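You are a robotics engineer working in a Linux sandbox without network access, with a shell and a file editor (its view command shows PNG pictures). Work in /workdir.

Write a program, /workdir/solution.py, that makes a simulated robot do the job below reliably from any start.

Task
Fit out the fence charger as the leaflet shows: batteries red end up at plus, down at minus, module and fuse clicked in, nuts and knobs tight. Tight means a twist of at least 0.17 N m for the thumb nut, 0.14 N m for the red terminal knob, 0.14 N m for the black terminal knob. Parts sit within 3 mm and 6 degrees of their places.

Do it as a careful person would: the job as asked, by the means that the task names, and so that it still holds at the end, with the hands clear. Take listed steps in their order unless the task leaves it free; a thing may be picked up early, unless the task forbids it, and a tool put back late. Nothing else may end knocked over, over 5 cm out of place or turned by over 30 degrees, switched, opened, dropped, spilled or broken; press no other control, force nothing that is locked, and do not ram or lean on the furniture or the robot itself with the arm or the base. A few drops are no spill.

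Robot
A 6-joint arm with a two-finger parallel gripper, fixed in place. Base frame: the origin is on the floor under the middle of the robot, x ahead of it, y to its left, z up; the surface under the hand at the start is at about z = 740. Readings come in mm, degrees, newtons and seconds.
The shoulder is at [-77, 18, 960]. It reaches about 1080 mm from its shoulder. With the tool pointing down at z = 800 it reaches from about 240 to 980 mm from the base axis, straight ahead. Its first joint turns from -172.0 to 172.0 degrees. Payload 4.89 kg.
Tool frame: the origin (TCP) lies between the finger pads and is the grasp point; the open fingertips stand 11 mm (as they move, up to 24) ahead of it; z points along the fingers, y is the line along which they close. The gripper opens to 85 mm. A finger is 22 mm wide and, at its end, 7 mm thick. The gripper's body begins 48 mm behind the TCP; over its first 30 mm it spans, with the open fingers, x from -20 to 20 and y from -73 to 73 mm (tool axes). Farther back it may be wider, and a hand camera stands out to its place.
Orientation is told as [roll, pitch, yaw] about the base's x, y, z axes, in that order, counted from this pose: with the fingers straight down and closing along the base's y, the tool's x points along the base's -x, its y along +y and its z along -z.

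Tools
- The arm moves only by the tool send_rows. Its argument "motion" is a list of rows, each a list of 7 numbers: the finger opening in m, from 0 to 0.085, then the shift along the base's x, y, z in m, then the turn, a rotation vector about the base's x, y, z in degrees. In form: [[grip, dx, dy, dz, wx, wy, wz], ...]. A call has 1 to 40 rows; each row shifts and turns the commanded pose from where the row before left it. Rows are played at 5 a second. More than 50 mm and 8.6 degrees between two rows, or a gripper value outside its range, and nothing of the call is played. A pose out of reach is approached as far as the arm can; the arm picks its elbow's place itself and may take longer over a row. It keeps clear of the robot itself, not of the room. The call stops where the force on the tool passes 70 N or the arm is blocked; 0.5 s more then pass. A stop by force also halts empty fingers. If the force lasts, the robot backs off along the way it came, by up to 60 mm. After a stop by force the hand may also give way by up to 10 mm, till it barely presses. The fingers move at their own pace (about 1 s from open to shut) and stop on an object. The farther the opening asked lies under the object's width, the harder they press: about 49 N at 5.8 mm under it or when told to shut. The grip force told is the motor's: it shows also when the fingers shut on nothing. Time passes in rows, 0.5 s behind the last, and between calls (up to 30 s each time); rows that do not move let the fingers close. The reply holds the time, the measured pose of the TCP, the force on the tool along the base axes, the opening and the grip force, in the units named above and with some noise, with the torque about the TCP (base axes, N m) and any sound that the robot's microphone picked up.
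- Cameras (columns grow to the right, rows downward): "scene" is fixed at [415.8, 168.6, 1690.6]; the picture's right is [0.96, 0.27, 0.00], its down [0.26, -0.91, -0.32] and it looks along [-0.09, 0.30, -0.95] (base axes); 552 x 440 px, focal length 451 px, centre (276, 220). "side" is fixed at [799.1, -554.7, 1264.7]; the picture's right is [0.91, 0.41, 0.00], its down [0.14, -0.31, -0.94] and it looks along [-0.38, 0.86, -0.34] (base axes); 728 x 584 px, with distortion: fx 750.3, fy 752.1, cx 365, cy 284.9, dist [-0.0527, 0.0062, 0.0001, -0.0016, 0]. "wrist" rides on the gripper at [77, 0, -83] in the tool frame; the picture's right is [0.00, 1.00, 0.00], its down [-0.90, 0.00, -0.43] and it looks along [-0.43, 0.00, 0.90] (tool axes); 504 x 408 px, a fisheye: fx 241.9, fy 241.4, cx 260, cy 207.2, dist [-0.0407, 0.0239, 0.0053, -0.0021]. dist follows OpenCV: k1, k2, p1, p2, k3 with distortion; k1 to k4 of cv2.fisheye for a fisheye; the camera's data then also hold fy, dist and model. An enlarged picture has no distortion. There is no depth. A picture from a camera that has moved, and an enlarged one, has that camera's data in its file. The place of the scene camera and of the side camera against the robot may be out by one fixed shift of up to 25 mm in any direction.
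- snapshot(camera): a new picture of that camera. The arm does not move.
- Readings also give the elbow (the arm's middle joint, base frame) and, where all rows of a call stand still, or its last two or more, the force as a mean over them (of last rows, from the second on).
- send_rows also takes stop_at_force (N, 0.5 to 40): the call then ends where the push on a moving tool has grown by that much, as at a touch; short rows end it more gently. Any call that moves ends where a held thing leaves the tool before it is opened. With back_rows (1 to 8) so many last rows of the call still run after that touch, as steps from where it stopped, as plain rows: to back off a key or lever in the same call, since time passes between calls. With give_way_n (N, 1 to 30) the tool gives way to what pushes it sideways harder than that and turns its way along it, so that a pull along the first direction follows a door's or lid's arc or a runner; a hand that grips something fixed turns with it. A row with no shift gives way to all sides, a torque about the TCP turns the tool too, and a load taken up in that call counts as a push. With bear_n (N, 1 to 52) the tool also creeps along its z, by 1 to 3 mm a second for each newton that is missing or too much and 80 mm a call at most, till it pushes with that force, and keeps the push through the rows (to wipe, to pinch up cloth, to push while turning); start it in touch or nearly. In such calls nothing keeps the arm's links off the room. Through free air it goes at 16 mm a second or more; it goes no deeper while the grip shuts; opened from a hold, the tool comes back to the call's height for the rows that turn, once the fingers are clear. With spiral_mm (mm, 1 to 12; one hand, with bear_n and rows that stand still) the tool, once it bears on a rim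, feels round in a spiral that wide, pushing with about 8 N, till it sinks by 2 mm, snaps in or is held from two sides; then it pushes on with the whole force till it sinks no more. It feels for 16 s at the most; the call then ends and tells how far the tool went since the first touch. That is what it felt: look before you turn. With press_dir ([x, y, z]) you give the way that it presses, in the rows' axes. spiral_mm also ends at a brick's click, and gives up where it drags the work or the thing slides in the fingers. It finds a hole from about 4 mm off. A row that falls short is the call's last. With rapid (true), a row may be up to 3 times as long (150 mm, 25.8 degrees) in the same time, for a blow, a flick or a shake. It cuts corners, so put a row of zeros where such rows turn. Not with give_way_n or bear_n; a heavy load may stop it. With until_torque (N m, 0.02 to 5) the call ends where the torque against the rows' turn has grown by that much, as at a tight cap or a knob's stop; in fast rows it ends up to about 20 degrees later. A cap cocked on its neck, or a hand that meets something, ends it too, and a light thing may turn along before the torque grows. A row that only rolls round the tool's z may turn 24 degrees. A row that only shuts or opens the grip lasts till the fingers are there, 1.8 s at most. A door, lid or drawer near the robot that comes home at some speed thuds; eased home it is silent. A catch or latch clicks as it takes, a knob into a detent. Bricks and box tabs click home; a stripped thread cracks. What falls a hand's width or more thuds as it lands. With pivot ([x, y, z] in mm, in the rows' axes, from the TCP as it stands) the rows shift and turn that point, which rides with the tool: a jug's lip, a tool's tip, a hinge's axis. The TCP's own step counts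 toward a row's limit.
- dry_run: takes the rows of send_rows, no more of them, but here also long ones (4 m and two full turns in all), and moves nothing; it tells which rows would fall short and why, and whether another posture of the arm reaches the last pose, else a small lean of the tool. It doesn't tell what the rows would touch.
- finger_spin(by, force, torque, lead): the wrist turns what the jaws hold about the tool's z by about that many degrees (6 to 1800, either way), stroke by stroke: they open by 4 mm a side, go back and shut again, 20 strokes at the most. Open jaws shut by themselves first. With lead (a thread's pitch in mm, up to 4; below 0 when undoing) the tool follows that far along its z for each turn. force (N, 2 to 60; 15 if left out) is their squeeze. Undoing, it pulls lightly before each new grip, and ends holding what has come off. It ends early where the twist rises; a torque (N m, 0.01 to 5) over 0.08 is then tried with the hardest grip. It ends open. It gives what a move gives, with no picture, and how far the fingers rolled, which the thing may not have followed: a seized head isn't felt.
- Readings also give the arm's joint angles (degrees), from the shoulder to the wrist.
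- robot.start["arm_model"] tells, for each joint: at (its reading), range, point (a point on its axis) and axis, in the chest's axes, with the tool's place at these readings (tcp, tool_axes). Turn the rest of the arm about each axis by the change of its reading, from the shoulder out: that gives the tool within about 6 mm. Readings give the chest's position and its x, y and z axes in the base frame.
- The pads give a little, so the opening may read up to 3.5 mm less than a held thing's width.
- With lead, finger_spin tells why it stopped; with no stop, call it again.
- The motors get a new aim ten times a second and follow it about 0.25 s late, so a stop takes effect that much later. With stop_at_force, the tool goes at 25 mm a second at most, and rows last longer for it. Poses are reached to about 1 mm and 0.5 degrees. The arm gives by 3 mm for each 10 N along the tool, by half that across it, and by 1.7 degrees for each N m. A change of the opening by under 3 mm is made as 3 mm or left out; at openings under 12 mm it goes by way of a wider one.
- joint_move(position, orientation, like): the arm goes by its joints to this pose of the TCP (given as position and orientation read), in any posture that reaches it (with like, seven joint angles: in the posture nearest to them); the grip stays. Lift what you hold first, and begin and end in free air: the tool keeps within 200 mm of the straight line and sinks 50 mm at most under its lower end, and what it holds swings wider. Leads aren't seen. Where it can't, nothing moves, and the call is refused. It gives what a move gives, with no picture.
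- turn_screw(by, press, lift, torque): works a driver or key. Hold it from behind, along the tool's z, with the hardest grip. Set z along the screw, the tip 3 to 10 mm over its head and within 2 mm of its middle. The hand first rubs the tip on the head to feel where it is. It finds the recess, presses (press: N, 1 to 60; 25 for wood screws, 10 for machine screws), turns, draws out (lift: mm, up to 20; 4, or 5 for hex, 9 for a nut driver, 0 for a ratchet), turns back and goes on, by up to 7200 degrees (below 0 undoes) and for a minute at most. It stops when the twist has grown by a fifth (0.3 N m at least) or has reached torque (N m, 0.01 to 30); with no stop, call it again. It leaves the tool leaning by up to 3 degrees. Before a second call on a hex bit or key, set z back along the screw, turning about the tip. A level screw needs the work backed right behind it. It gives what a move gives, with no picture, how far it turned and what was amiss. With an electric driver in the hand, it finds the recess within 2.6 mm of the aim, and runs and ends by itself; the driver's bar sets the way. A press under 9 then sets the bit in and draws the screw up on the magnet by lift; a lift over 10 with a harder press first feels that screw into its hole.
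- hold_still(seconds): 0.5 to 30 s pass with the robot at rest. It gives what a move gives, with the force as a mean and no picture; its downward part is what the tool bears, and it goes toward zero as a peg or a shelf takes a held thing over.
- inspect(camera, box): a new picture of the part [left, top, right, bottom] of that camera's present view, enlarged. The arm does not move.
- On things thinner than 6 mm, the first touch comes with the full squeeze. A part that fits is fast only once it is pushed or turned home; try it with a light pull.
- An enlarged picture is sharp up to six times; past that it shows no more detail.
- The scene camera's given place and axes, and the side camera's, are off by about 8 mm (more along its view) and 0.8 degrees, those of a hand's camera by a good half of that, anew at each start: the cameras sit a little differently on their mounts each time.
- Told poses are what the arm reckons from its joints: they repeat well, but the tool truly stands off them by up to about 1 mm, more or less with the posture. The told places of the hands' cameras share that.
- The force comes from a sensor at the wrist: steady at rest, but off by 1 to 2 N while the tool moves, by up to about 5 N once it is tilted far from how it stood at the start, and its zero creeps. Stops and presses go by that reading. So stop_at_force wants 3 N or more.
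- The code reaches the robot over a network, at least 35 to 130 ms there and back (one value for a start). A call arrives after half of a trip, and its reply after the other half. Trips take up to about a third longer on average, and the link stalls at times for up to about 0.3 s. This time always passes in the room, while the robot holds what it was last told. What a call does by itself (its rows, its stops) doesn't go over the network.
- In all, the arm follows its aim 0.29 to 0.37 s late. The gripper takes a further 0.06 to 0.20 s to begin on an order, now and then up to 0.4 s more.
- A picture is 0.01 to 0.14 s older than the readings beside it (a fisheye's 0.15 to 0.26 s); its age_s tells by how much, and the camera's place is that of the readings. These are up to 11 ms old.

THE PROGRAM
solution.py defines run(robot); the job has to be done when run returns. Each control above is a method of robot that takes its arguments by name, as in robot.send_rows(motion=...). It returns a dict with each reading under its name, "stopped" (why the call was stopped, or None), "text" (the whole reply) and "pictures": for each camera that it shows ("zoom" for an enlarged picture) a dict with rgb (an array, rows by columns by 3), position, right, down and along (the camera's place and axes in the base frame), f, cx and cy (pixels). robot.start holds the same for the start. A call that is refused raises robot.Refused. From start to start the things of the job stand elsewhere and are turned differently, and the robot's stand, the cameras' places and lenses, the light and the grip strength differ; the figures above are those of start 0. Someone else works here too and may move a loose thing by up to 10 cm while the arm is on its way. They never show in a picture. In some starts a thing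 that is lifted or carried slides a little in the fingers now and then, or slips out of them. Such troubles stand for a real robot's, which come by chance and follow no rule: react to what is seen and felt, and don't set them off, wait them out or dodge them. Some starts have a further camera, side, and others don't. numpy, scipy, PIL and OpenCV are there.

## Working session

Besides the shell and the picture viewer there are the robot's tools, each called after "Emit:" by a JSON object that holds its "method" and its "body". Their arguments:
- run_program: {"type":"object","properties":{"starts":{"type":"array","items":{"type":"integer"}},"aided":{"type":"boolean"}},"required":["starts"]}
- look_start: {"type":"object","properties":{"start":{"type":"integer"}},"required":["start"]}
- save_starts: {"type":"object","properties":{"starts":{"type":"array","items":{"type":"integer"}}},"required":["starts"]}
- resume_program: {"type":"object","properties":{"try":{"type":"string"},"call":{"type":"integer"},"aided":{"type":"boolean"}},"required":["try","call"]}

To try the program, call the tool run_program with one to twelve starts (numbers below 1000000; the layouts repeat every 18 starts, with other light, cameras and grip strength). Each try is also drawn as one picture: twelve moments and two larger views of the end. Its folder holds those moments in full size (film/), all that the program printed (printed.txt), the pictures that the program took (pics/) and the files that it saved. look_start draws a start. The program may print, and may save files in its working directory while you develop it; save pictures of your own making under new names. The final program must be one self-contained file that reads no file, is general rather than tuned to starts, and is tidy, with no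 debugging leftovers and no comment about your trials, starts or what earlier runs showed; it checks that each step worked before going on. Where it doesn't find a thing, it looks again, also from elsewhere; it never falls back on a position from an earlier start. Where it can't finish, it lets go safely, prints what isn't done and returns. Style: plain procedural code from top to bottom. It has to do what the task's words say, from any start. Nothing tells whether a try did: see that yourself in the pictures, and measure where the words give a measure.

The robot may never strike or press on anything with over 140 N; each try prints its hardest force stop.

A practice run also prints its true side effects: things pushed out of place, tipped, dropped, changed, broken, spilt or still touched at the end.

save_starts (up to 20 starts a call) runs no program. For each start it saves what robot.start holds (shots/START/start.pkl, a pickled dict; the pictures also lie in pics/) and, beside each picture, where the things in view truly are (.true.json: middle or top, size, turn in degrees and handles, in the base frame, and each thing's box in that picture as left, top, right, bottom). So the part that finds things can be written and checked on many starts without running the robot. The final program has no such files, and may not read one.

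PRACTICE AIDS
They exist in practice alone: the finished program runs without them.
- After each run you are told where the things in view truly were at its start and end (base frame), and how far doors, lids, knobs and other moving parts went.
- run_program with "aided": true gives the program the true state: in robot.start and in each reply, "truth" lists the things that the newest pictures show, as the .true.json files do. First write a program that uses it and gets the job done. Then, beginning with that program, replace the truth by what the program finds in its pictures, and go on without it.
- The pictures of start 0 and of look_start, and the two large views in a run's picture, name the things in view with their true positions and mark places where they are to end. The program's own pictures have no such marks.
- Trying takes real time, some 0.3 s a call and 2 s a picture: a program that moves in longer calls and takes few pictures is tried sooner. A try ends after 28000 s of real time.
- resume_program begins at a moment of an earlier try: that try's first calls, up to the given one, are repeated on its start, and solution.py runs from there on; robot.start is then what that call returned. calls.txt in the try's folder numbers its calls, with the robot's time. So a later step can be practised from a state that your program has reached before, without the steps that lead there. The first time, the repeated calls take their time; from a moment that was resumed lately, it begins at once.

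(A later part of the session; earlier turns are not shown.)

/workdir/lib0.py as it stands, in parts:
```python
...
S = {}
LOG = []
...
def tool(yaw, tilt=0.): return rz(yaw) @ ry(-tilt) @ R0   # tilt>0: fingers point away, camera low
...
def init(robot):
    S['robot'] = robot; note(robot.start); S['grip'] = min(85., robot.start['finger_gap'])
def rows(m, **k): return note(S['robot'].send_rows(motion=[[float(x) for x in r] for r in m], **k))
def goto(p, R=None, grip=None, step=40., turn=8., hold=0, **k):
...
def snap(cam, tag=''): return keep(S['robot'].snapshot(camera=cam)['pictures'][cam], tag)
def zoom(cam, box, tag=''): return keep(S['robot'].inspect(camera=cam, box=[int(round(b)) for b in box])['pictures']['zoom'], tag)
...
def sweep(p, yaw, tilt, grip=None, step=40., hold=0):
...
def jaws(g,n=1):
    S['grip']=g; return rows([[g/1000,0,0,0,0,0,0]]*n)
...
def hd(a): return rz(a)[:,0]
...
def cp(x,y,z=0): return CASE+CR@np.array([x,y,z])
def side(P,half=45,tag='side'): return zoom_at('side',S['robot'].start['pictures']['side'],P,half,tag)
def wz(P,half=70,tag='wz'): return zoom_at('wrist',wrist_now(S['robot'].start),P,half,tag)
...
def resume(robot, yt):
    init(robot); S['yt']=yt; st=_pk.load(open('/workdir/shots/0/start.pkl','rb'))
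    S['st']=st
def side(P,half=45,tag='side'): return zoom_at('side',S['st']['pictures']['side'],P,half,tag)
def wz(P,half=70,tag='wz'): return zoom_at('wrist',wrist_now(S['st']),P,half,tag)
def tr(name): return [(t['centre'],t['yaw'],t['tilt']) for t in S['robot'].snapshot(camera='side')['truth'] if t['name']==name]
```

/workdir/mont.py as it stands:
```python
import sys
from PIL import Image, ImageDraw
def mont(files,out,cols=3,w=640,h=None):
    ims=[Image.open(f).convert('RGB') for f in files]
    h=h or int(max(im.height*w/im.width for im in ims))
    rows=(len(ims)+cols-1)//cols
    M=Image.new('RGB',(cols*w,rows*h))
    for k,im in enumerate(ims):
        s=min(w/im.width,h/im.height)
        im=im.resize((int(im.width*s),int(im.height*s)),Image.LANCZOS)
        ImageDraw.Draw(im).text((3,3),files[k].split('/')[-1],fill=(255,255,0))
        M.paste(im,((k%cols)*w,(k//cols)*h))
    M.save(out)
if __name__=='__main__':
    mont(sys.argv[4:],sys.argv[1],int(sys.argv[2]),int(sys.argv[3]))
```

Emit:
{"method": "resume_program", "body": {"try": "005_start0", "call": 133, "aided": true}}

```text
start 0: the program ran to its end; ended at 472 s after 97 calls; force stops 0; side effects: fence nut is still touched; picture: runs/006_start0/film.png
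truly, at the start (base frame, mm): fence charger case middle [393.0, 506.0, 785.0], turned -46.0 degrees; battery middle [114.0, 713.0, 762.0], turned -45.0 degrees; battery middle [153.0, 672.0, 762.0], turned -45.0 degrees; battery middle [192.0, 633.0, 762.0], turned -45.0 degrees; battery middle [179.0, 778.0, 762.0], turned -45.0 degrees; battery middle [219.0, 738.0, 762.0], turned -45.0 degrees; battery middle [257.0, 698.0, 762.0], turned -45.0 degrees; battery cover middle [456.0, 234.0, 761.0], turned 145.0 degrees; thumb nut middle [149.0, 567.0, 747.0], turned -100.0 degrees; thumb nut middle [215.0, 529.0, 747.0], turned -35.0 degrees; red terminal knob middle [231.0, 434.0, 751.0], turned 68.0 degrees; black terminal knob middle [319.0, 424.0, 751.0], turned 8.0 degrees; pulse module middle [548.0, 535.0, 755.0], turned 50.0 degrees; blade fuse middle [523.0, 346.0, 762.0], turned -45.0 degrees
truly, at the end (base frame, mm): fence charger case middle [393.0, 506.0, 785.0], turned -46.0 degrees; battery cover middle [352.0, 550.0, 809.0], turned 134.0 degrees; thumb nut middle [298.0, 604.0, 821.0], turned -112.0 degrees; thumb nut middle [404.0, 495.0, 825.0], turned 8.0 degrees; red terminal knob middle [231.0, 434.0, 751.0], turned 68.0 degrees; black terminal knob middle [319.0, 424.0, 751.0], turned 8.0 degrees; pulse module middle [548.0, 535.0, 755.0], turned 50.0 degrees; blade fuse middle [523.0, 346.0, 762.0], turned -45.0 degrees; leaflet middle [607.0, 714.0, 873.0], turned -43.0 degrees
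4.0, 846.6] [-0.2, 0.1, -119.2] [-2.8, 0.7, 2.0] 0.03 24.0 None None ([298.0, 604.0, 827.0], -113.0, 0) 6
turn 296.4 [298.6, 604.0, 846.6] [-0.2, 0.1, -119.2] [-2.8, 0.8, 2.0] 0.04 24.0 None None ([298.0, 604.0, 827.0], -113.0, 0) 9
open 298.3 [298.6, 604.1, 846.6] [-0.1, 0.1, -119.2] [0.6, 0.3, -0.2] 0.01 34.0 None None ([298.0, 604.0, 827.0], -113.0, 0) 12
turn 312.4 [298.7, 602.8, 845.9] [0.2, 0.0, -60.3] [-0.2, -4.5, 2.6] 0.03 24.0 None None ([298.0, 604.0, 827.0], 67.0, 0) 29
turn 327.0 [298.8, 603.0, 845.7] [-0.1, -0.2, -59.9] [0.9, -6.6, 3.0] 0.02 24.0 None None ([298.0, 604.0, 826.0], -114.0, 0) 48
turn 341.4 [299.1, 602.1, 845.2] [-0.1, -0.3, -60.1] [3.4, -8.9, 2.7] 0.04 24.0 None None ([298.0, 604.0, 826.0], 65.0, 0) 68
turn 355.9 [298.6, 603.2, 845.5] [0.0, 0.1, -60.0] [-1.3, -5.7, 1.3] 0.02 24.0 None None ([298.0, 604.0, 825.0], -115.0, 0) 87
turn 370.6 [298.4, 603.6, 844.1] [0.0, 0.3, -60.2] [-0.3, -0.9, 2.5] 0.03 24.0 None None ([298.0, 604.0, 825.0], 65.0, 0) 107
turn 384.6 [298.7, 603.6, 844.3] [-0.4, 0.1, -60.0] [0.2, -4.8, 4.0] 0.04 24.0 None None ([298.0, 604.0, 824.0], -115.0, 0) 125
turn 399.2 [298.9, 603.1, 843.0] [0.0, -0.1, -59.8] [2.9, -2.8, 2.2] 0.04 24.0 None None ([298.0, 604.0, 824.0], 65.0, 0) 144
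turn 414.0 [299.0, 603.1, 844.0] [0.0, -0.4, -60.1] [-0.4, -3.9, 4.5] 0.02 24.0 None None ([298.0, 604.0, 823.0], -116.0, 0) 162
turn 428.2 [298.5, 603.7, 842.5] [0.2, 0.0, -60.3] [1.0, -3.0, 2.5] 0.03 24.0 None None ([298.0, 604.0, 823.0], 64.0, 0) 180
turn 442.6 [298.7, 603.0, 842.1] [-0.1, -0.2, -60.0] [2.8, -2.4, 4.2] 0.03 24.0 None None ([298.0, 604.0, 822.0], -117.0, 0) 199
turn 457.0 [299.1, 602.7, 841.0] [-0.1, -0.3, -60.1] [2.9, -5.7, 1.8] 0.01 23.5 None None ([298.0, 604.0, 822.0], 62.0, 0) 218
turn 471.6 [298.5, 603.7, 841.0] [-0.2, -0.2, -44.9] [0.1, 0.1, 0.2] -0.26 22.4 stopped in row 15: the torque grew by the amount asked; the commanded pose is now the measured one None ([298.0, 604.0, 821.0], -112.0, 0) 238
clock: 471.6
position: [298.5, 603.7, 841.0]
orientation: [-0.2, -0.2, -44.9]
wrist_force: [0.1, 0.1, 0.2]
wrist_torque: [-0.04, 0.1, -0.26]
finger_gap: 22.4
grip_force: 48.6
joint angles: [56.6, 31.9, 0.0, 95.4, 127.0, 90.1, 101.5]
elbow: [178.2, 191.1, 1321.1]
joints allow a turn about the tool's z of: [70.0, -270.0]
chest position: [-0.2, -0.0, 960.2]
chest axes: [[1.0, 0.0, 0.0], [0.0, 1.0, 0.0], [0.0, 0.0, 1.0]]
stopped in row 15: the torque grew by the amount asked; the commanded pose is now the measured one
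```

```bash
cd /workdir; head -5 runs/006_start0/printed.txt | cut -c1-260; P=runs/006_start0/pics; F=($(ls $P/*zoom.png | tail -5)); python3 mont.py v/a.png 5 380 ${F[@]}; sed -n '108,137p' runs/006_start0/calls.txt | tr '\n' ';'
```

```text
turn 294.1 [298.6, 604.0, 846.6] [-0.2, 0.1, -119.2] [-2.7, 0.8, 1.9] 0.03 24.0 None None ([298.0, 604.0, 827.0], -113.0, 0) 3
turn 295.3 [298.6, 604.0, 846.6] [-0.2, 0.1, -119.2] [-2.8, 0.7, 2.0] 0.03 24.0 None None ([298.0, 604.0, 827.0], -113.0, 0) 6
turn 296.4 [298.6, 604.0, 846.6] [-0.2, 0.1, -119.2] [-2.8, 0.8, 2.0] 0.04 24.0 None None ([298.0, 604.0, 827.0], -113.0, 0) 9
open 298.3 [298.6, 604.1, 846.6] [-0.1, 0.1, -119.2] [0.6, 0.3, -0.2] 0.01 34.0 None None ([298.0, 604.0, 827.0], -113.0, 0) 12
turn 312.4 [298.7, 602.8, 845.9] [0.2, 0.0, -60.3] [-0.2, -4.5, 2.6] 0.03 24.0 None None ([298.0, 604.0, 827.0], 67.0, 0) 29
108 196.1 s send_rows;109 197.8 s send_rows;110 197.9 s inspect;111 199.7 s send_rows;112 200.9 s send_rows;113 202.3 s send_rows;114 202.5 s inspect;115 205.3 s send_rows;116 205.4 s snapshot;117 205.6 s inspect;118 271.9 s finger_spin;119 272.1 s snapshot;120 272.3 s inspect;121 273.3 s send_rows;122 274.5 s send_rows;123 276.7 s send_rows;124 278.1 s send_rows;125 280.1 s send_rows;126 281.7 s send_rows;127 283.3 s send_rows;128 283.5 s inspect;129 285.1 s send_rows;130 286.3 s send_rows;131 287.7 s send_rows;132 287.9 s inspect;133 291.7 s send_rows;134 292.9 s hold_still;135 294.1 s send_rows;136 294.2 s snapshot;137 295.3 s send_rows;
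```

View /workdir/v/a.png

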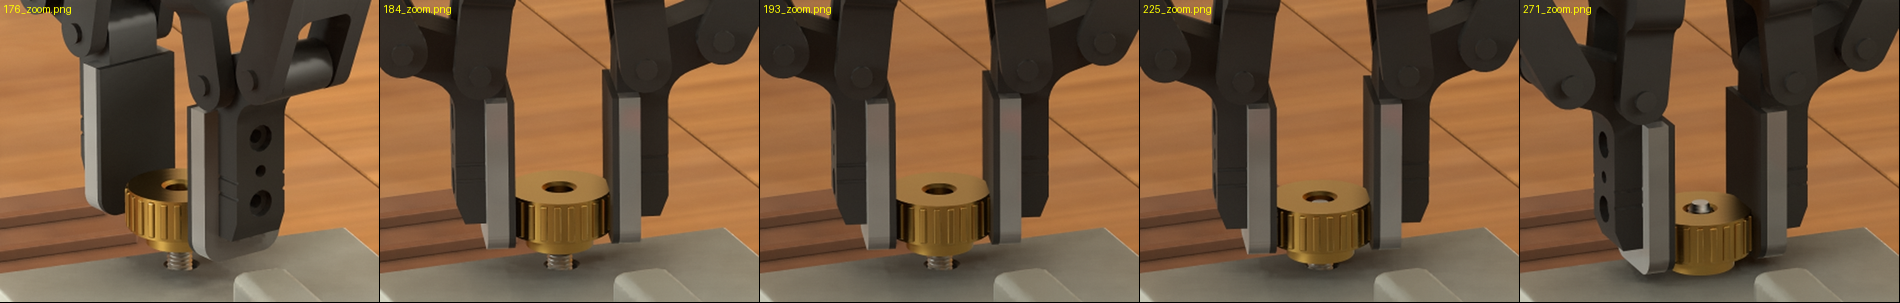

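```bash
cd /workdir; cat > solution.py <<'EOF'
import sys,time; sys.path.insert(0,'/workdir')
from lib0 import *
def run(robot):
    resume(robot,(0,0)); t0=time.time()
    def b(r,t,n=None): print(t,r['clock'],r['position'],r['orientation'],r.get('mean force',r['wrist_force']),r['wrist_torque'][2],r['finger_gap'],(r['stopped'] or '')[:50],{k:v for k,v in r.items() if 'sound' in k or 'heard' in k} or '', tr(n) if n else '', round(time.time()-t0))
    body=np.array([548,535,755.])+0.8*hd(50)-4.6*hd(140)
    g=body+hd(140)*(-18)+Z*11; R=tool(-40,-55)
    sweep(g+Z*130,-40,-55,grip=56); goto(g+Z*35,R); b(goto(g,R,step=5,stop_at_force=8,hold=1),'down'); b(jaws(30),'shut')
    tip=S['R'].T@(body+hd(140)*29-S['p']); tip[1]=0
    b(goto(g+Z*130,step=25),'lift'); wz(S['p']+S['R']@[0,0,20],90)
    R=tool(44.08,35); h=cp(117,32)
    sweep(h+Z*70-R@tip,44.08,35); goto(h+Z*5-R@tip,R,step=15,hold=1); b(goto(h+Z*5-R@tip,R,hold=2),'hover'); wz(h+Z*15,110); side(h+Z*15,30)
    for k in range(12):
        r=rows([[.03,0,0,-.002,0,0,0],[.03,0,0,0,0,0,0],[.03,0,0,0,0,0,0]]); b(r,'push %.1f'%(h-(S['p']+S['R']@tip))[2])
        if 'click' in r['text']: print(r['text'][-200:]); break
        if r['wrist_force'][2]>48: break
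    b(jaws(54),'open','pulse module'); wz(h+Z*15,110); goto(S['p']+Z*120)
    g=np.array([523,346.3,785.7]); R=tool(-45)
    sweep(g+Z*120,-45,0,grip=22); goto(g+Z*30,R); b(goto(g,R,step=5,stop_at_force=8,hold=1),'down'); b(jaws(0),'shut')
    b(goto(g+Z*15,step=3,hold=1),'lift'); b(goto(g+Z*130,step=25),'lift'); wz(S['p']+S['R']@[0,0,25],50); side(S['p']-Z*25,20)
    R=tool(-45.92); h=cp(62,32,39.7)
    sweep(h+Z*70,-45.92,0); goto(h+Z*5,R,step=15,hold=1); b(goto(h+Z*5,R,hold=2),'hover'); wz(h-Z*30,80)
    for k in range(12):
        r=rows([[0,0,0,-.002,0,0,0],[0,0,0,0,0,0,0],[0,0,0,0,0,0,0]]); b(r,'push %.1f'%(h-S['p'])[2])
        if 'click' in r['text']: print(r['text'][-200:]); break
        if r['wrist_force'][2]>48: break
    b(jaws(20),'open','blade fuse'); goto(S['p']+Z*120)
    g=np.array([231,434.3,740+8+23.7]); R=tool(150)
    sweep(g+Z*130,150,0,grip=37); goto(g+Z*30,R); b(goto(g,R,step=5,stop_at_force=8,hold=1),'down'); b(jaws(0),'shut')
    b(goto(g+Z*130,step=25),'lift'); wz(S['p']+S['R']@[0,0,20],50); side(S['p']-Z*25,20)
    h=cp(66,-38,16+8+23.7); sweep(h+Z*40,150,0); goto(h+Z*4,R,step=15,hold=1); b(goto(h+Z*4,R,hold=2),'hover'); wz(h-Z*30,80)
    b(goto(h-Z*16,R,step=2,stop_at_force=10,hold=2),'on','red terminal knob'); print(h)
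    for k in range(12):
        r=rows([[0,0,0,-.001/15,0,0,-24]]*10,until_torque=0.1); b(r,'turn')
        if r['stopped']: break
        jaws(35); rows([[.035,0,0,0,0,0,24]]*10); jaws(0)
    side(h-Z*35,20); print(tr('red terminal knob'))
    for k in range(14):
        r=rows([[0,0,0,0,0,0,-5],[0,0,0,0,0,0,0],[0,0,0,0,0,0,0]]); b(r,'tight')
        if 'crack' in r['text']: print(r['text'][-200:]); break
    print(tr('red terminal knob'),tr('fence charger case'))
EOF
```

```text
(no output)
```

Emit:
{"method": "run_program", "body": {"starts": [0], "aided": true}}

```text
start 0: the program ran to its end; ended at 205 s after 122 calls; force stops 0; side effects: fence red is still touched; picture: runs/007_start0/film.png
truly, at the start (base frame, mm): fence charger case middle [393.0, 506.0, 785.0], turned -46.0 degrees; battery middle [114.0, 713.0, 762.0], turned -45.0 degrees; battery middle [153.0, 672.0, 762.0], turned -45.0 degrees; battery middle [192.0, 633.0, 762.0], turned -45.0 degrees; battery middle [179.0, 778.0, 762.0], turned -45.0 degrees; battery middle [219.0, 738.0, 762.0], turned -45.0 degrees; battery middle [257.0, 698.0, 762.0], turned -45.0 degrees; battery cover middle [456.0, 234.0, 761.0], turned 145.0 degrees; thumb nut middle [149.0, 567.0, 747.0], turned -100.0 degrees; thumb nut middle [215.0, 529.0, 747.0], turned -35.0 degrees; red terminal knob middle [231.0, 434.0, 751.0], turned 68.0 degrees; black terminal knob middle [319.0, 424.0, 751.0], turned 8.0 degrees; pulse module middle [548.0, 535.0, 755.0], turned 50.0 degrees; blade fuse middle [523.0, 346.0, 762.0], turned -45.0 degrees
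truly, at the end (base frame, mm): fence charger case middle [393.0, 506.0, 785.0], turned -46.0 degrees; battery middle [114.0, 713.0, 762.0], turned -45.0 degrees; battery middle [153.0, 672.0, 762.0], turned -45.0 degrees; battery middle [192.0, 633.0, 762.0], turned -45.0 degrees; battery middle [179.0, 778.0, 762.0], turned -45.0 degrees; battery middle [219.0, 738.0, 762.0], turned -45.0 degrees; battery middle [257.0, 698.0, 762.0], turned -45.0 degrees; battery cover middle [456.0, 234.0, 761.0], turned 145.0 degrees; thumb nut middle [149.0, 567.0, 747.0], turned -100.0 degrees; thumb nut middle [215.0, 529.0, 747.0], turned -35.0 degrees; red terminal knob middle [412.0, 432.0, 799.0], turned -171.0 degrees; black terminal knob middle [319.0, 424.0, 751.0], turned 8.0 degrees; pulse module middle [497.0, 445.0, 802.0], turned 134.0 degrees; blade fuse middle [459.0, 484.0, 794.0], turned -46.0 degrees; leaflet middle [607.0, 714.0, 873.0], turned -43.0 degrees
5.1    88
on 99.8 [411.5, 432.9, 833.8] [-0.1, 0.0, 150.4] [0.1, -0.9, 0.7] 0.01 25.1 stopped in row 7: the force on the tool changed by  [([412.0, 433.0, 813.0], 69.0, 0)] 92
[411.51566875 432.95247548 835.7       ]
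turn 102.8 [411.6, 432.5, 832.4] [0.1, -0.3, -89.5] [0.4, -3.2, -0.3] 0.0 25.1    95
turn 111.8 [411.4, 431.5, 831.9] [0.4, -0.3, -89.5] [-1.7, -3.6, 0.5] 0.03 25.1    104
turn 121.4 [411.5, 431.9, 831.5] [0.2, -0.2, -89.4] [-2.3, -4.2, 3.3] 0.04 25.1    114
turn 131.3 [411.5, 432.2, 829.8] [0.3, 0.0, -89.4] [-2.5, -3.6, 0.5] 0.03 25.1    123
turn 140.8 [411.6, 431.5, 829.4] [0.5, -0.2, -89.9] [-2.8, -3.9, 1.3] 0.02 25.1    132
turn 149.7 [411.5, 431.8, 828.1] [0.3, -0.1, -89.4] [-3.0, -4.3, 3.2] 0.04 25.1    141
turn 158.7 [411.5, 431.9, 826.9] [0.1, -0.2, -89.3] [0.3, -3.6, -0.3] 0.03 24.8    148
turn 167.3 [411.7, 432.5, 826.4] [0.2, -0.1, -89.5] [-0.2, -4.5, 3.0] 0.02 25.1    157
turn 176.0 [411.6, 432.0, 824.9] [0.1, -0.2, -89.6] [1.0, -2.7, 0.0] 0.03 25.1    166
turn 184.8 [411.7, 432.2, 824.4] [0.4, 0.0, -79.4] [0.5, 0.3, 0.2] -0.18 25.1 stopped in row 10: the torque grew by the amount a   175
[([412.0, 432.0, 799.0], -158.0, 0)]
tight 186.5 [411.7, 432.2, 824.4] [0.4, 0.0, -83.3] [0.45, -0.23, 0.51] 0.23 25.1    179
tight 187.9 [411.7, 432.2, 824.3] [0.4, 0.0, -88.3] [0.85, 0.18, 0.57] 0.26 25.1    180
tight 189.3 [411.7, 432.3, 824.3] [0.4, 0.0, -93.1] [0.02, -0.49, 0.58] 0.38 25.1    182
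tight 190.8 [411.7, 432.4, 824.3] [0.4, 0.0, -98.3] [0.22, -0.32, 0.16] 0.36 25.1    184
tight 192.2 [411.8, 432.5, 824.3] [0.4, 0.0, -103.2] [0.52, -0.13, -0.04] 0.38 25.1    186
tight 193.6 [411.8, 432.5, 824.3] [0.4, -0.1, -108.0] [0.52, -0.16, 0.36] 0.56 24.8    188
tight 195.0 [411.9, 432.7, 824.3] [0.3, 0.0, -113.0] [0.65, -0.08, -0.35] 0.58 25.1    190
tight 196.4 [411.9, 432.6, 824.3] [0.3, -0.1, -118.0] [0.59, -0.43, 0.44] 0.49 25.1    192
tight 197.9 [411.9, 432.7, 824.3] [0.3, -0.1, -123.0] [0.55, -0.36, -0.04] 0.5 25.1    194
tight 199.3 [412.0, 432.7, 824.3] [0.3, -0.1, -128.2] [0.8, -0.1, 0.27] 0.45 25.1    196
tight 200.7 [412.1, 432.7, 824.3] [0.2, -0.1, -133.0] [0.55, -0.36, 0.24] 0.35 25.1    198
tight 202.1 [411.6, 432.2, 824.3] [0.1, -0.1, -138.0] [-1.36, 1.34, 0.01] 0.29 25.1    200
tight 203.1 [411.6, 432.1, 824.3] [0.1, -0.1, -138.1] [-1.8, 1.6, -0.4] 0.27 25.1    201
tight 204.1 [411.7, 432.1, 824.2] [0.0, -0.1, -138.2] [-4.0, 5.6, -0.2] 0.23 25.1    203
[([412.0, 432.0, 799.0], -171.0, 0)] [([393.0, 506.0, 785.0], -46.0, 0)]
```

```bash
cd /workdir; grep -vE "^(turn|tight)" runs/007_start0/printed.txt | cut -c1-200 | head -44; P=runs/007_start0/pics; F=($(ls $P/*zoom.png)); python3 mont.py v/a.png 4 480 ${F[@]}
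```

```text
down 7.6 [566.3, 521.3, 766.0] [-0.2, 54.8, -40.2] [0.6, -1.0, -0.7] -0.02 56.4    4
shut 9.0 [566.3, 521.3, 766.1] [-0.2, 54.8, -40.2] [0.4, -1.04, -0.35] -0.06 44.0    5
lift 11.1 [565.3, 521.3, 895.5] [-0.2, 54.8, -40.2] [-0.3, -1.4, -2.2] -0.14 44.0    6
hover 18.9 [489.0, 437.4, 840.8] [0.2, -34.6, 44.3] [-0.09, -1.17, 0.51] 0.13 44.0    13
push -3.4 20.6 [489.2, 437.5, 838.7] [0.2, -34.6, 44.3] [-0.21, -1.48, 0.17] 0.11 44.0    16
push -0.9 22.0 [489.2, 437.4, 836.2] [0.2, -34.6, 44.3] [-0.45, -1.45, 0.51] 0.11 44.0    17
push 1.0 23.4 [489.0, 437.2, 834.4] [0.2, -34.5, 44.3] [-0.92, -1.85, 1.17] 0.1 44.0    18
push 2.0 24.9 [488.8, 437.2, 833.3] [0.2, -34.6, 44.3] [-1.12, -1.23, 2.92] 0.04 44.0    20
push 2.5 26.2 [489.1, 436.9, 832.8] [0.3, -34.6, 44.3] [-2.27, -2.7, 6.78] 0.1 44.0    21
push 2.8 27.7 [488.9, 436.5, 832.5] [0.2, -35.0, 44.2] [-1.25, -2.97, 9.41] 0.07 44.0    22
push 2.9 29.1 [488.9, 436.4, 832.3] [0.1, -35.2, 44.2] [-1.5, -4.83, 13.18] 0.04 44.0    23
push 5.8 30.5 [489.1, 436.5, 829.4] [0.0, -35.1, 44.3] [-0.95, -4.23, 12.14] 0.11 44.0    25
push 5.8 31.9 [489.0, 436.5, 829.4] [-0.1, -35.2, 44.4] [-1.56, -4.73, 16.19] 0.09 44.0    26
push 6.4 33.3 [489.1, 436.7, 828.8] [0.0, -35.1, 44.4] [-3.87, -5.76, 19.31] 0.12 44.0    28
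push 10.6 34.8 [489.0, 436.5, 824.6] [0.0, -35.2, 44.3] [-1.5, -4.37, 15.93] -0.01 44.0  {'heard': 'snap'}  29
push 10.6 36.2 [489.0, 436.5, 824.6] [0.0, -35.3, 44.4] [-4.37, -5.15, 19.34] 0.06 44.0    31
open 38.2 [489.0, 436.4, 824.5] [0.0, -35.2, 44.3] [-1.15, -0.97, 1.34] 0.04 54.0   [([497.0, 444.0, 802.0], 134.0, 0)] 34
down 47.1 [523.5, 346.7, 786.6] [0.0, 0.4, -45.0] [0.1, -0.2, -0.5] 0.02 21.9    39
shut 48.7 [523.4, 346.7, 786.6] [0.0, 0.4, -45.0] [0.08, -0.38, -0.5] 0.01 8.9    40
lift 50.8 [523.3, 346.1, 800.3] [0.0, 0.4, -45.0] [0.0, -0.7, -0.6] -0.02 8.9    42
lift 52.5 [522.4, 346.0, 916.1] [0.0, 0.4, -45.0] [0.5, -0.2, -0.5] -0.01 8.9    43
hover 57.9 [459.2, 484.7, 832.0] [-0.2, 0.1, -46.0] [0.48, -1.15, -0.09] 0.01 8.9    50
push -3.2 59.5 [459.0, 484.5, 830.9] [-0.4, 0.0, -46.0] [-0.91, -1.59, 1.73] 0.0 8.9    53
push -2.6 60.9 [459.0, 484.0, 830.3] [-0.3, 0.1, -46.0] [-0.77, -1.54, 2.89] 0.0 8.9    54
push -1.5 62.3 [459.0, 484.2, 829.2] [-0.2, 0.0, -46.0] [-1.0, -1.7, 5.86] 0.01 8.9    56
push -0.4 63.7 [459.0, 484.1, 828.1] [-0.2, 0.0, -46.0] [-1.56, -1.79, 8.94] 0.01 8.9    57
push 0.8 65.1 [458.8, 484.0, 826.9] [-0.3, 0.0, -46.0] [-2.18, -2.28, 10.72] 0.0 8.9    59
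push 1.2 66.6 [458.8, 484.0, 826.5] [-0.3, 0.0, -46.0] [-2.6, -2.5, 12.87] 0.0 8.9    60
push 1.8 68.0 [458.9, 484.3, 825.9] [-0.3, 0.0, -46.0] [-3.31, -3.11, 16.59] 0.01 8.9    62
push 2.4 69.4 [458.8, 484.1, 825.3] [-0.3, 0.0, -46.0] [-3.82, -3.48, 19.24] 0.0 8.9    63
push 6.4 70.8 [458.9, 484.3, 821.3] [-0.2, 0.0, -46.0] [-2.77, -3.56, 15.8] 0.0 8.9  {'heard': 'snap'}  65
push 6.4 72.2 [458.9, 484.3, 821.3] [-0.1, 0.0, -46.0] [-3.6, -4.12, 19.87] 0.0 8.9    66
push 6.4 73.6 [458.9, 484.2, 821.3] [0.1, 0.0, -45.7] [-4.6, -5.05, 24.53] 0.03 8.9    68
push 6.4 75.0 [458.9, 484.2, 821.3] [0.1, 0.0, -45.8] [-5.58, -5.92, 28.95] 0.0 8.9    69
open 77.3 [458.9, 484.2, 821.3] [0.0, 0.0, -45.8] [0.38, -0.74, -0.19] 0.01 19.7   [([459.0, 484.0, 794.0], -46.0, 0)] 73
down 88.9 [230.9, 434.0, 771.3] [0.0, 0.0, 149.8] [0.0, -0.7, 0.1] 0.01 36.7    78
shut 90.5 [230.9, 434.0, 771.4] [0.0, 0.0, 149.8] [-0.06, -0.69, 0.19] 0.0 25.1    80
lift 92.5 [230.9, 434.5, 902.1] [0.1, 0.0, 149.8] [0.4, -1.2, -0.3] -0.01 25.1    82
hover 97.6 [412.0, 433.2, 839.5] [-0.1, 0.0, 149.9] [0.55, -0.75, 0.04] 0.01 25.1    88
on 99.8 [411.5, 432.9, 833.8] [-0.1, 0.0, 150.4] [0.1, -0.9, 0.7] 0.01 25.1 stopped in row 7: the force on the tool changed by  [([412.0, 433.0, 813.0], 69.0, 0)] 92
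[411.51566875 432.95247548 835.7       ]
[([412.0, 432.0, 799.0], -158.0, 0)]
[([412.0, 432.0, 799.0], -171.0, 0)] [([393.0, 506.0, 785.0], -46.0, 0)]
```

View /workdir/v/a.png

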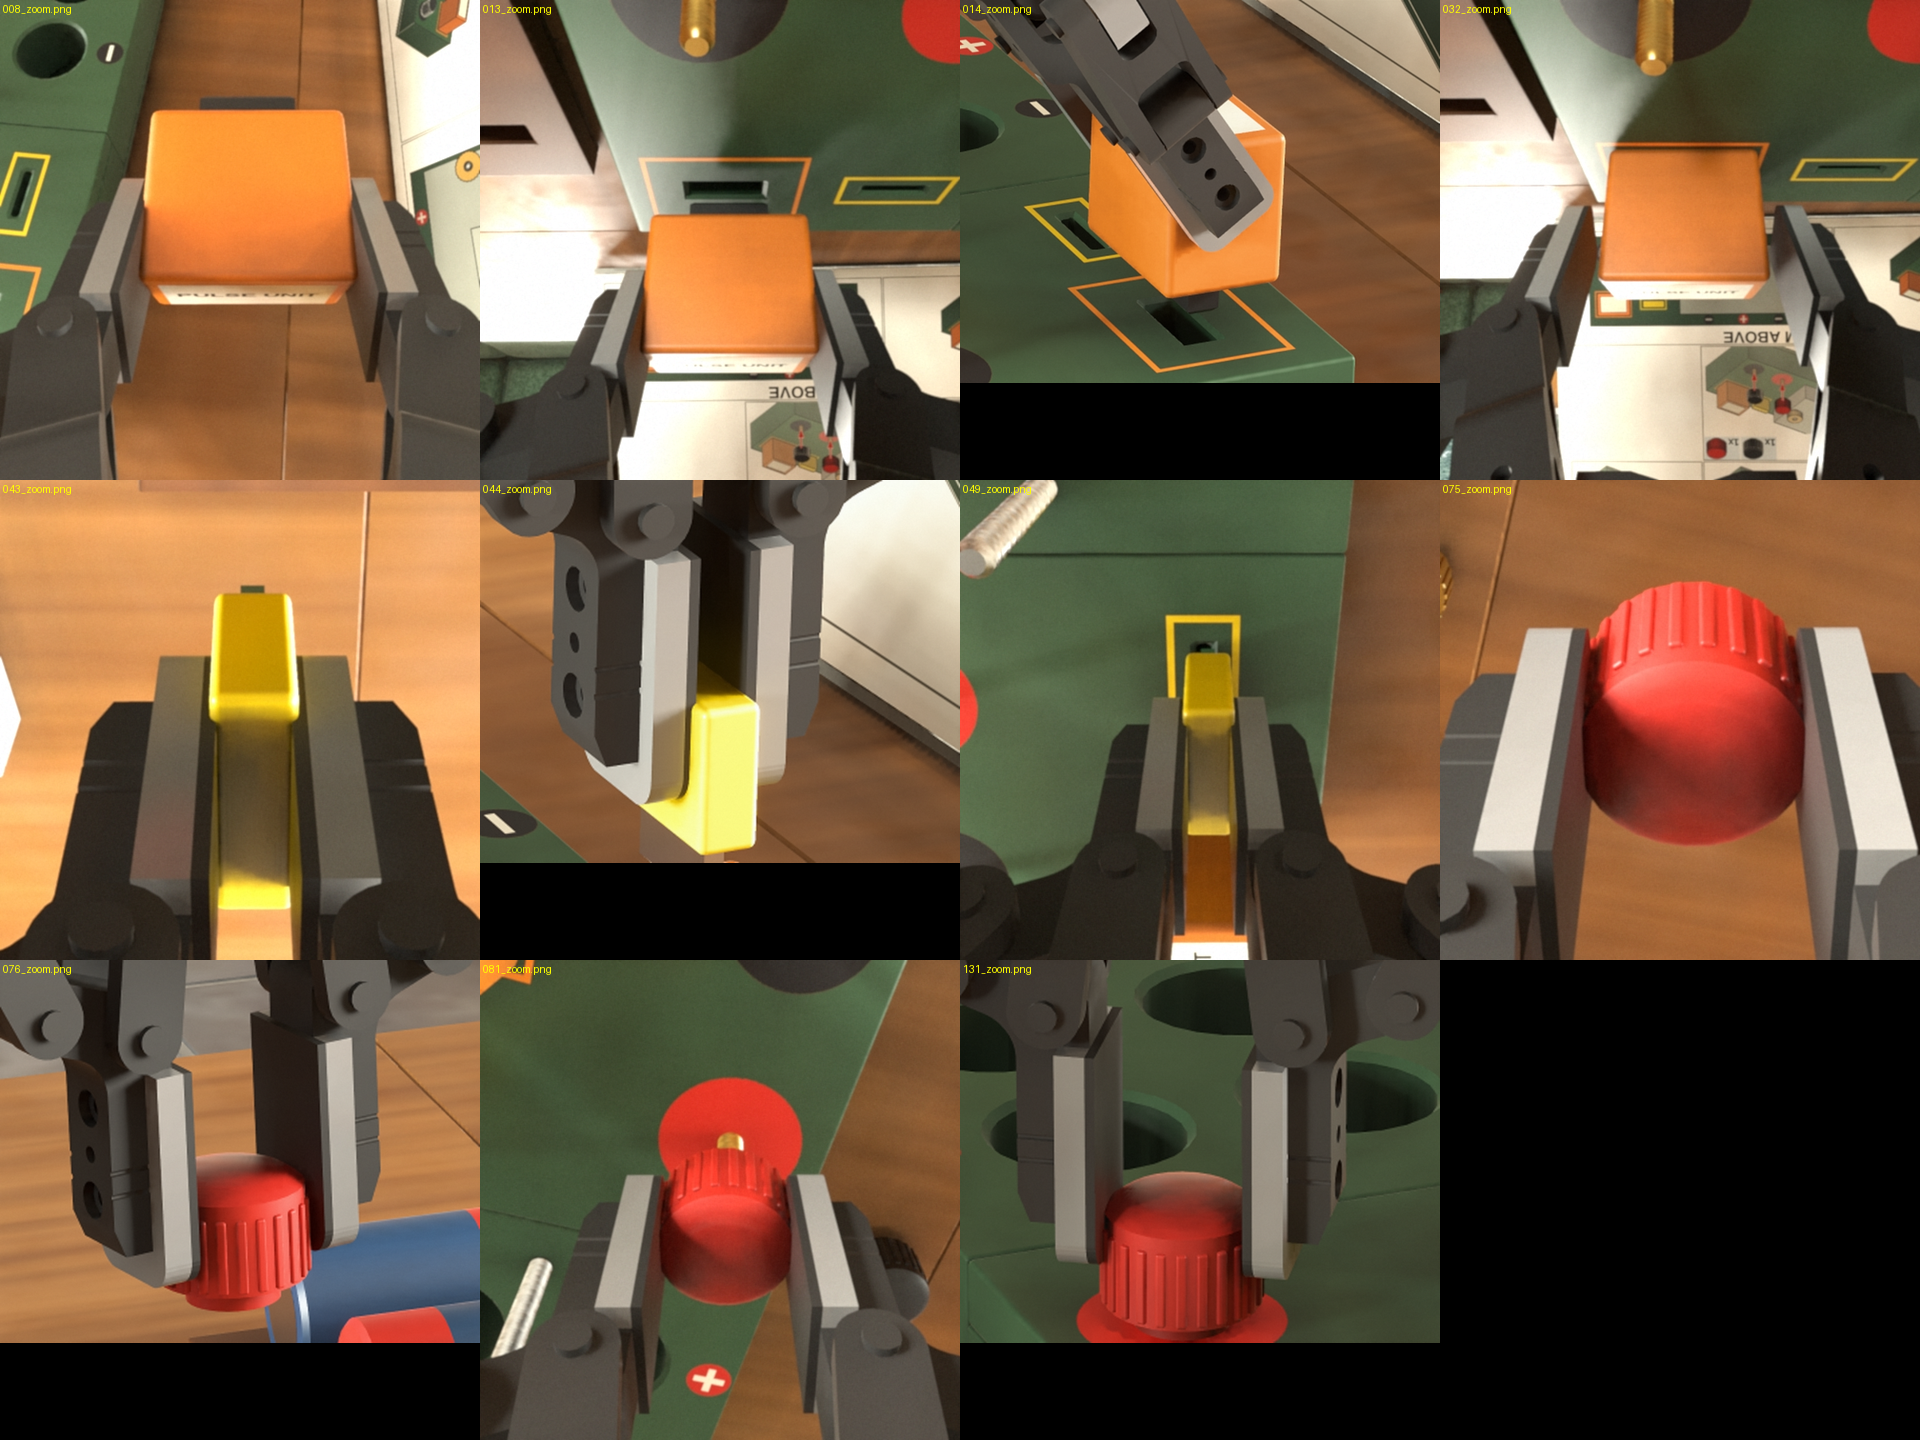

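```bash
cd /workdir; cat > solution.py <<'EOF'
import sys,time,json; sys.path.insert(0,'/workdir')
from lib0 import *
def run(robot):
    init(robot); S['st']=robot.start; t0=time.time()
    TT=robot.start['truth']; json.dump(TT,open('truth.json','w'))
    T={t['name']:t for t in TT}
    c=np.array(T['fence charger case']['centre'])+[0,0,3]
    az=lambda p: np.degrees(np.arctan2(p[1],p[0]-60))-11
    def view(target,dyaw,tilt,dist,box,tag,grip=85):
        yaw=az(target)+dyaw; R=tool(yaw,tilt); cam=R@np.array([77,0,-83.]); al=R@np.array([-.4305,0,.9026])
        sweep(np.array(target)-al*dist-cam,yaw,tilt,grip=grip,step=48,hold=2)
        zoom('wrist',box,tag); LOG[-1]['truth']=robot.snapshot(camera='wrist')['truth'] if tag=='over' and 0 else None
    B=[130,60,390,320]
    view(c,0,-20,340,B,'case'); view(c,95,-15,320,B,'case'); view(c,-95,-15,320,B,'case'); view(c,0,15,290,B,'case')
    cy=T['fence charger case']['yaw']; u=hd(cy)
    if np.cross(u,c)[2]<0: u=-u
    v=np.array([-u[1],u[0],0])
    for a in (-230,80,390):
        p=c+u*a-v*10; p[2]=740
        view(p,0,-10,460,[120,10,400,290],'over')
    snap('wrist','fish')
    for n in ['battery cover','pulse module','blade fuse','black terminal knob','red terminal knob','thumb nut']:
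        if n not in T: continue
        p=np.array(T[n]['centre']); yaw=az(p); R=tool(yaw)
        sweep(p+Z*(150 if n=='battery cover' else 125),yaw,0,grip=85,step=48,hold=2); wz(p,105 if n=='battery cover' else 60,n)
    p=np.array([t for t in TT if t['name']=='battery'][1]['centre']); yaw=T['battery']['yaw']+90
    sweep(p+Z*120-hd(yaw)*60,yaw,35,grip=44,step=48,hold=2); wz(p,100,'battery')
    json.dump(robot.snapshot(camera='scene')['truth'],open('truth_end.json','w'))
    print(round(time.time()-t0), time.strftime('%H:%M:%S'))
EOF
```

```text
(no output)
```

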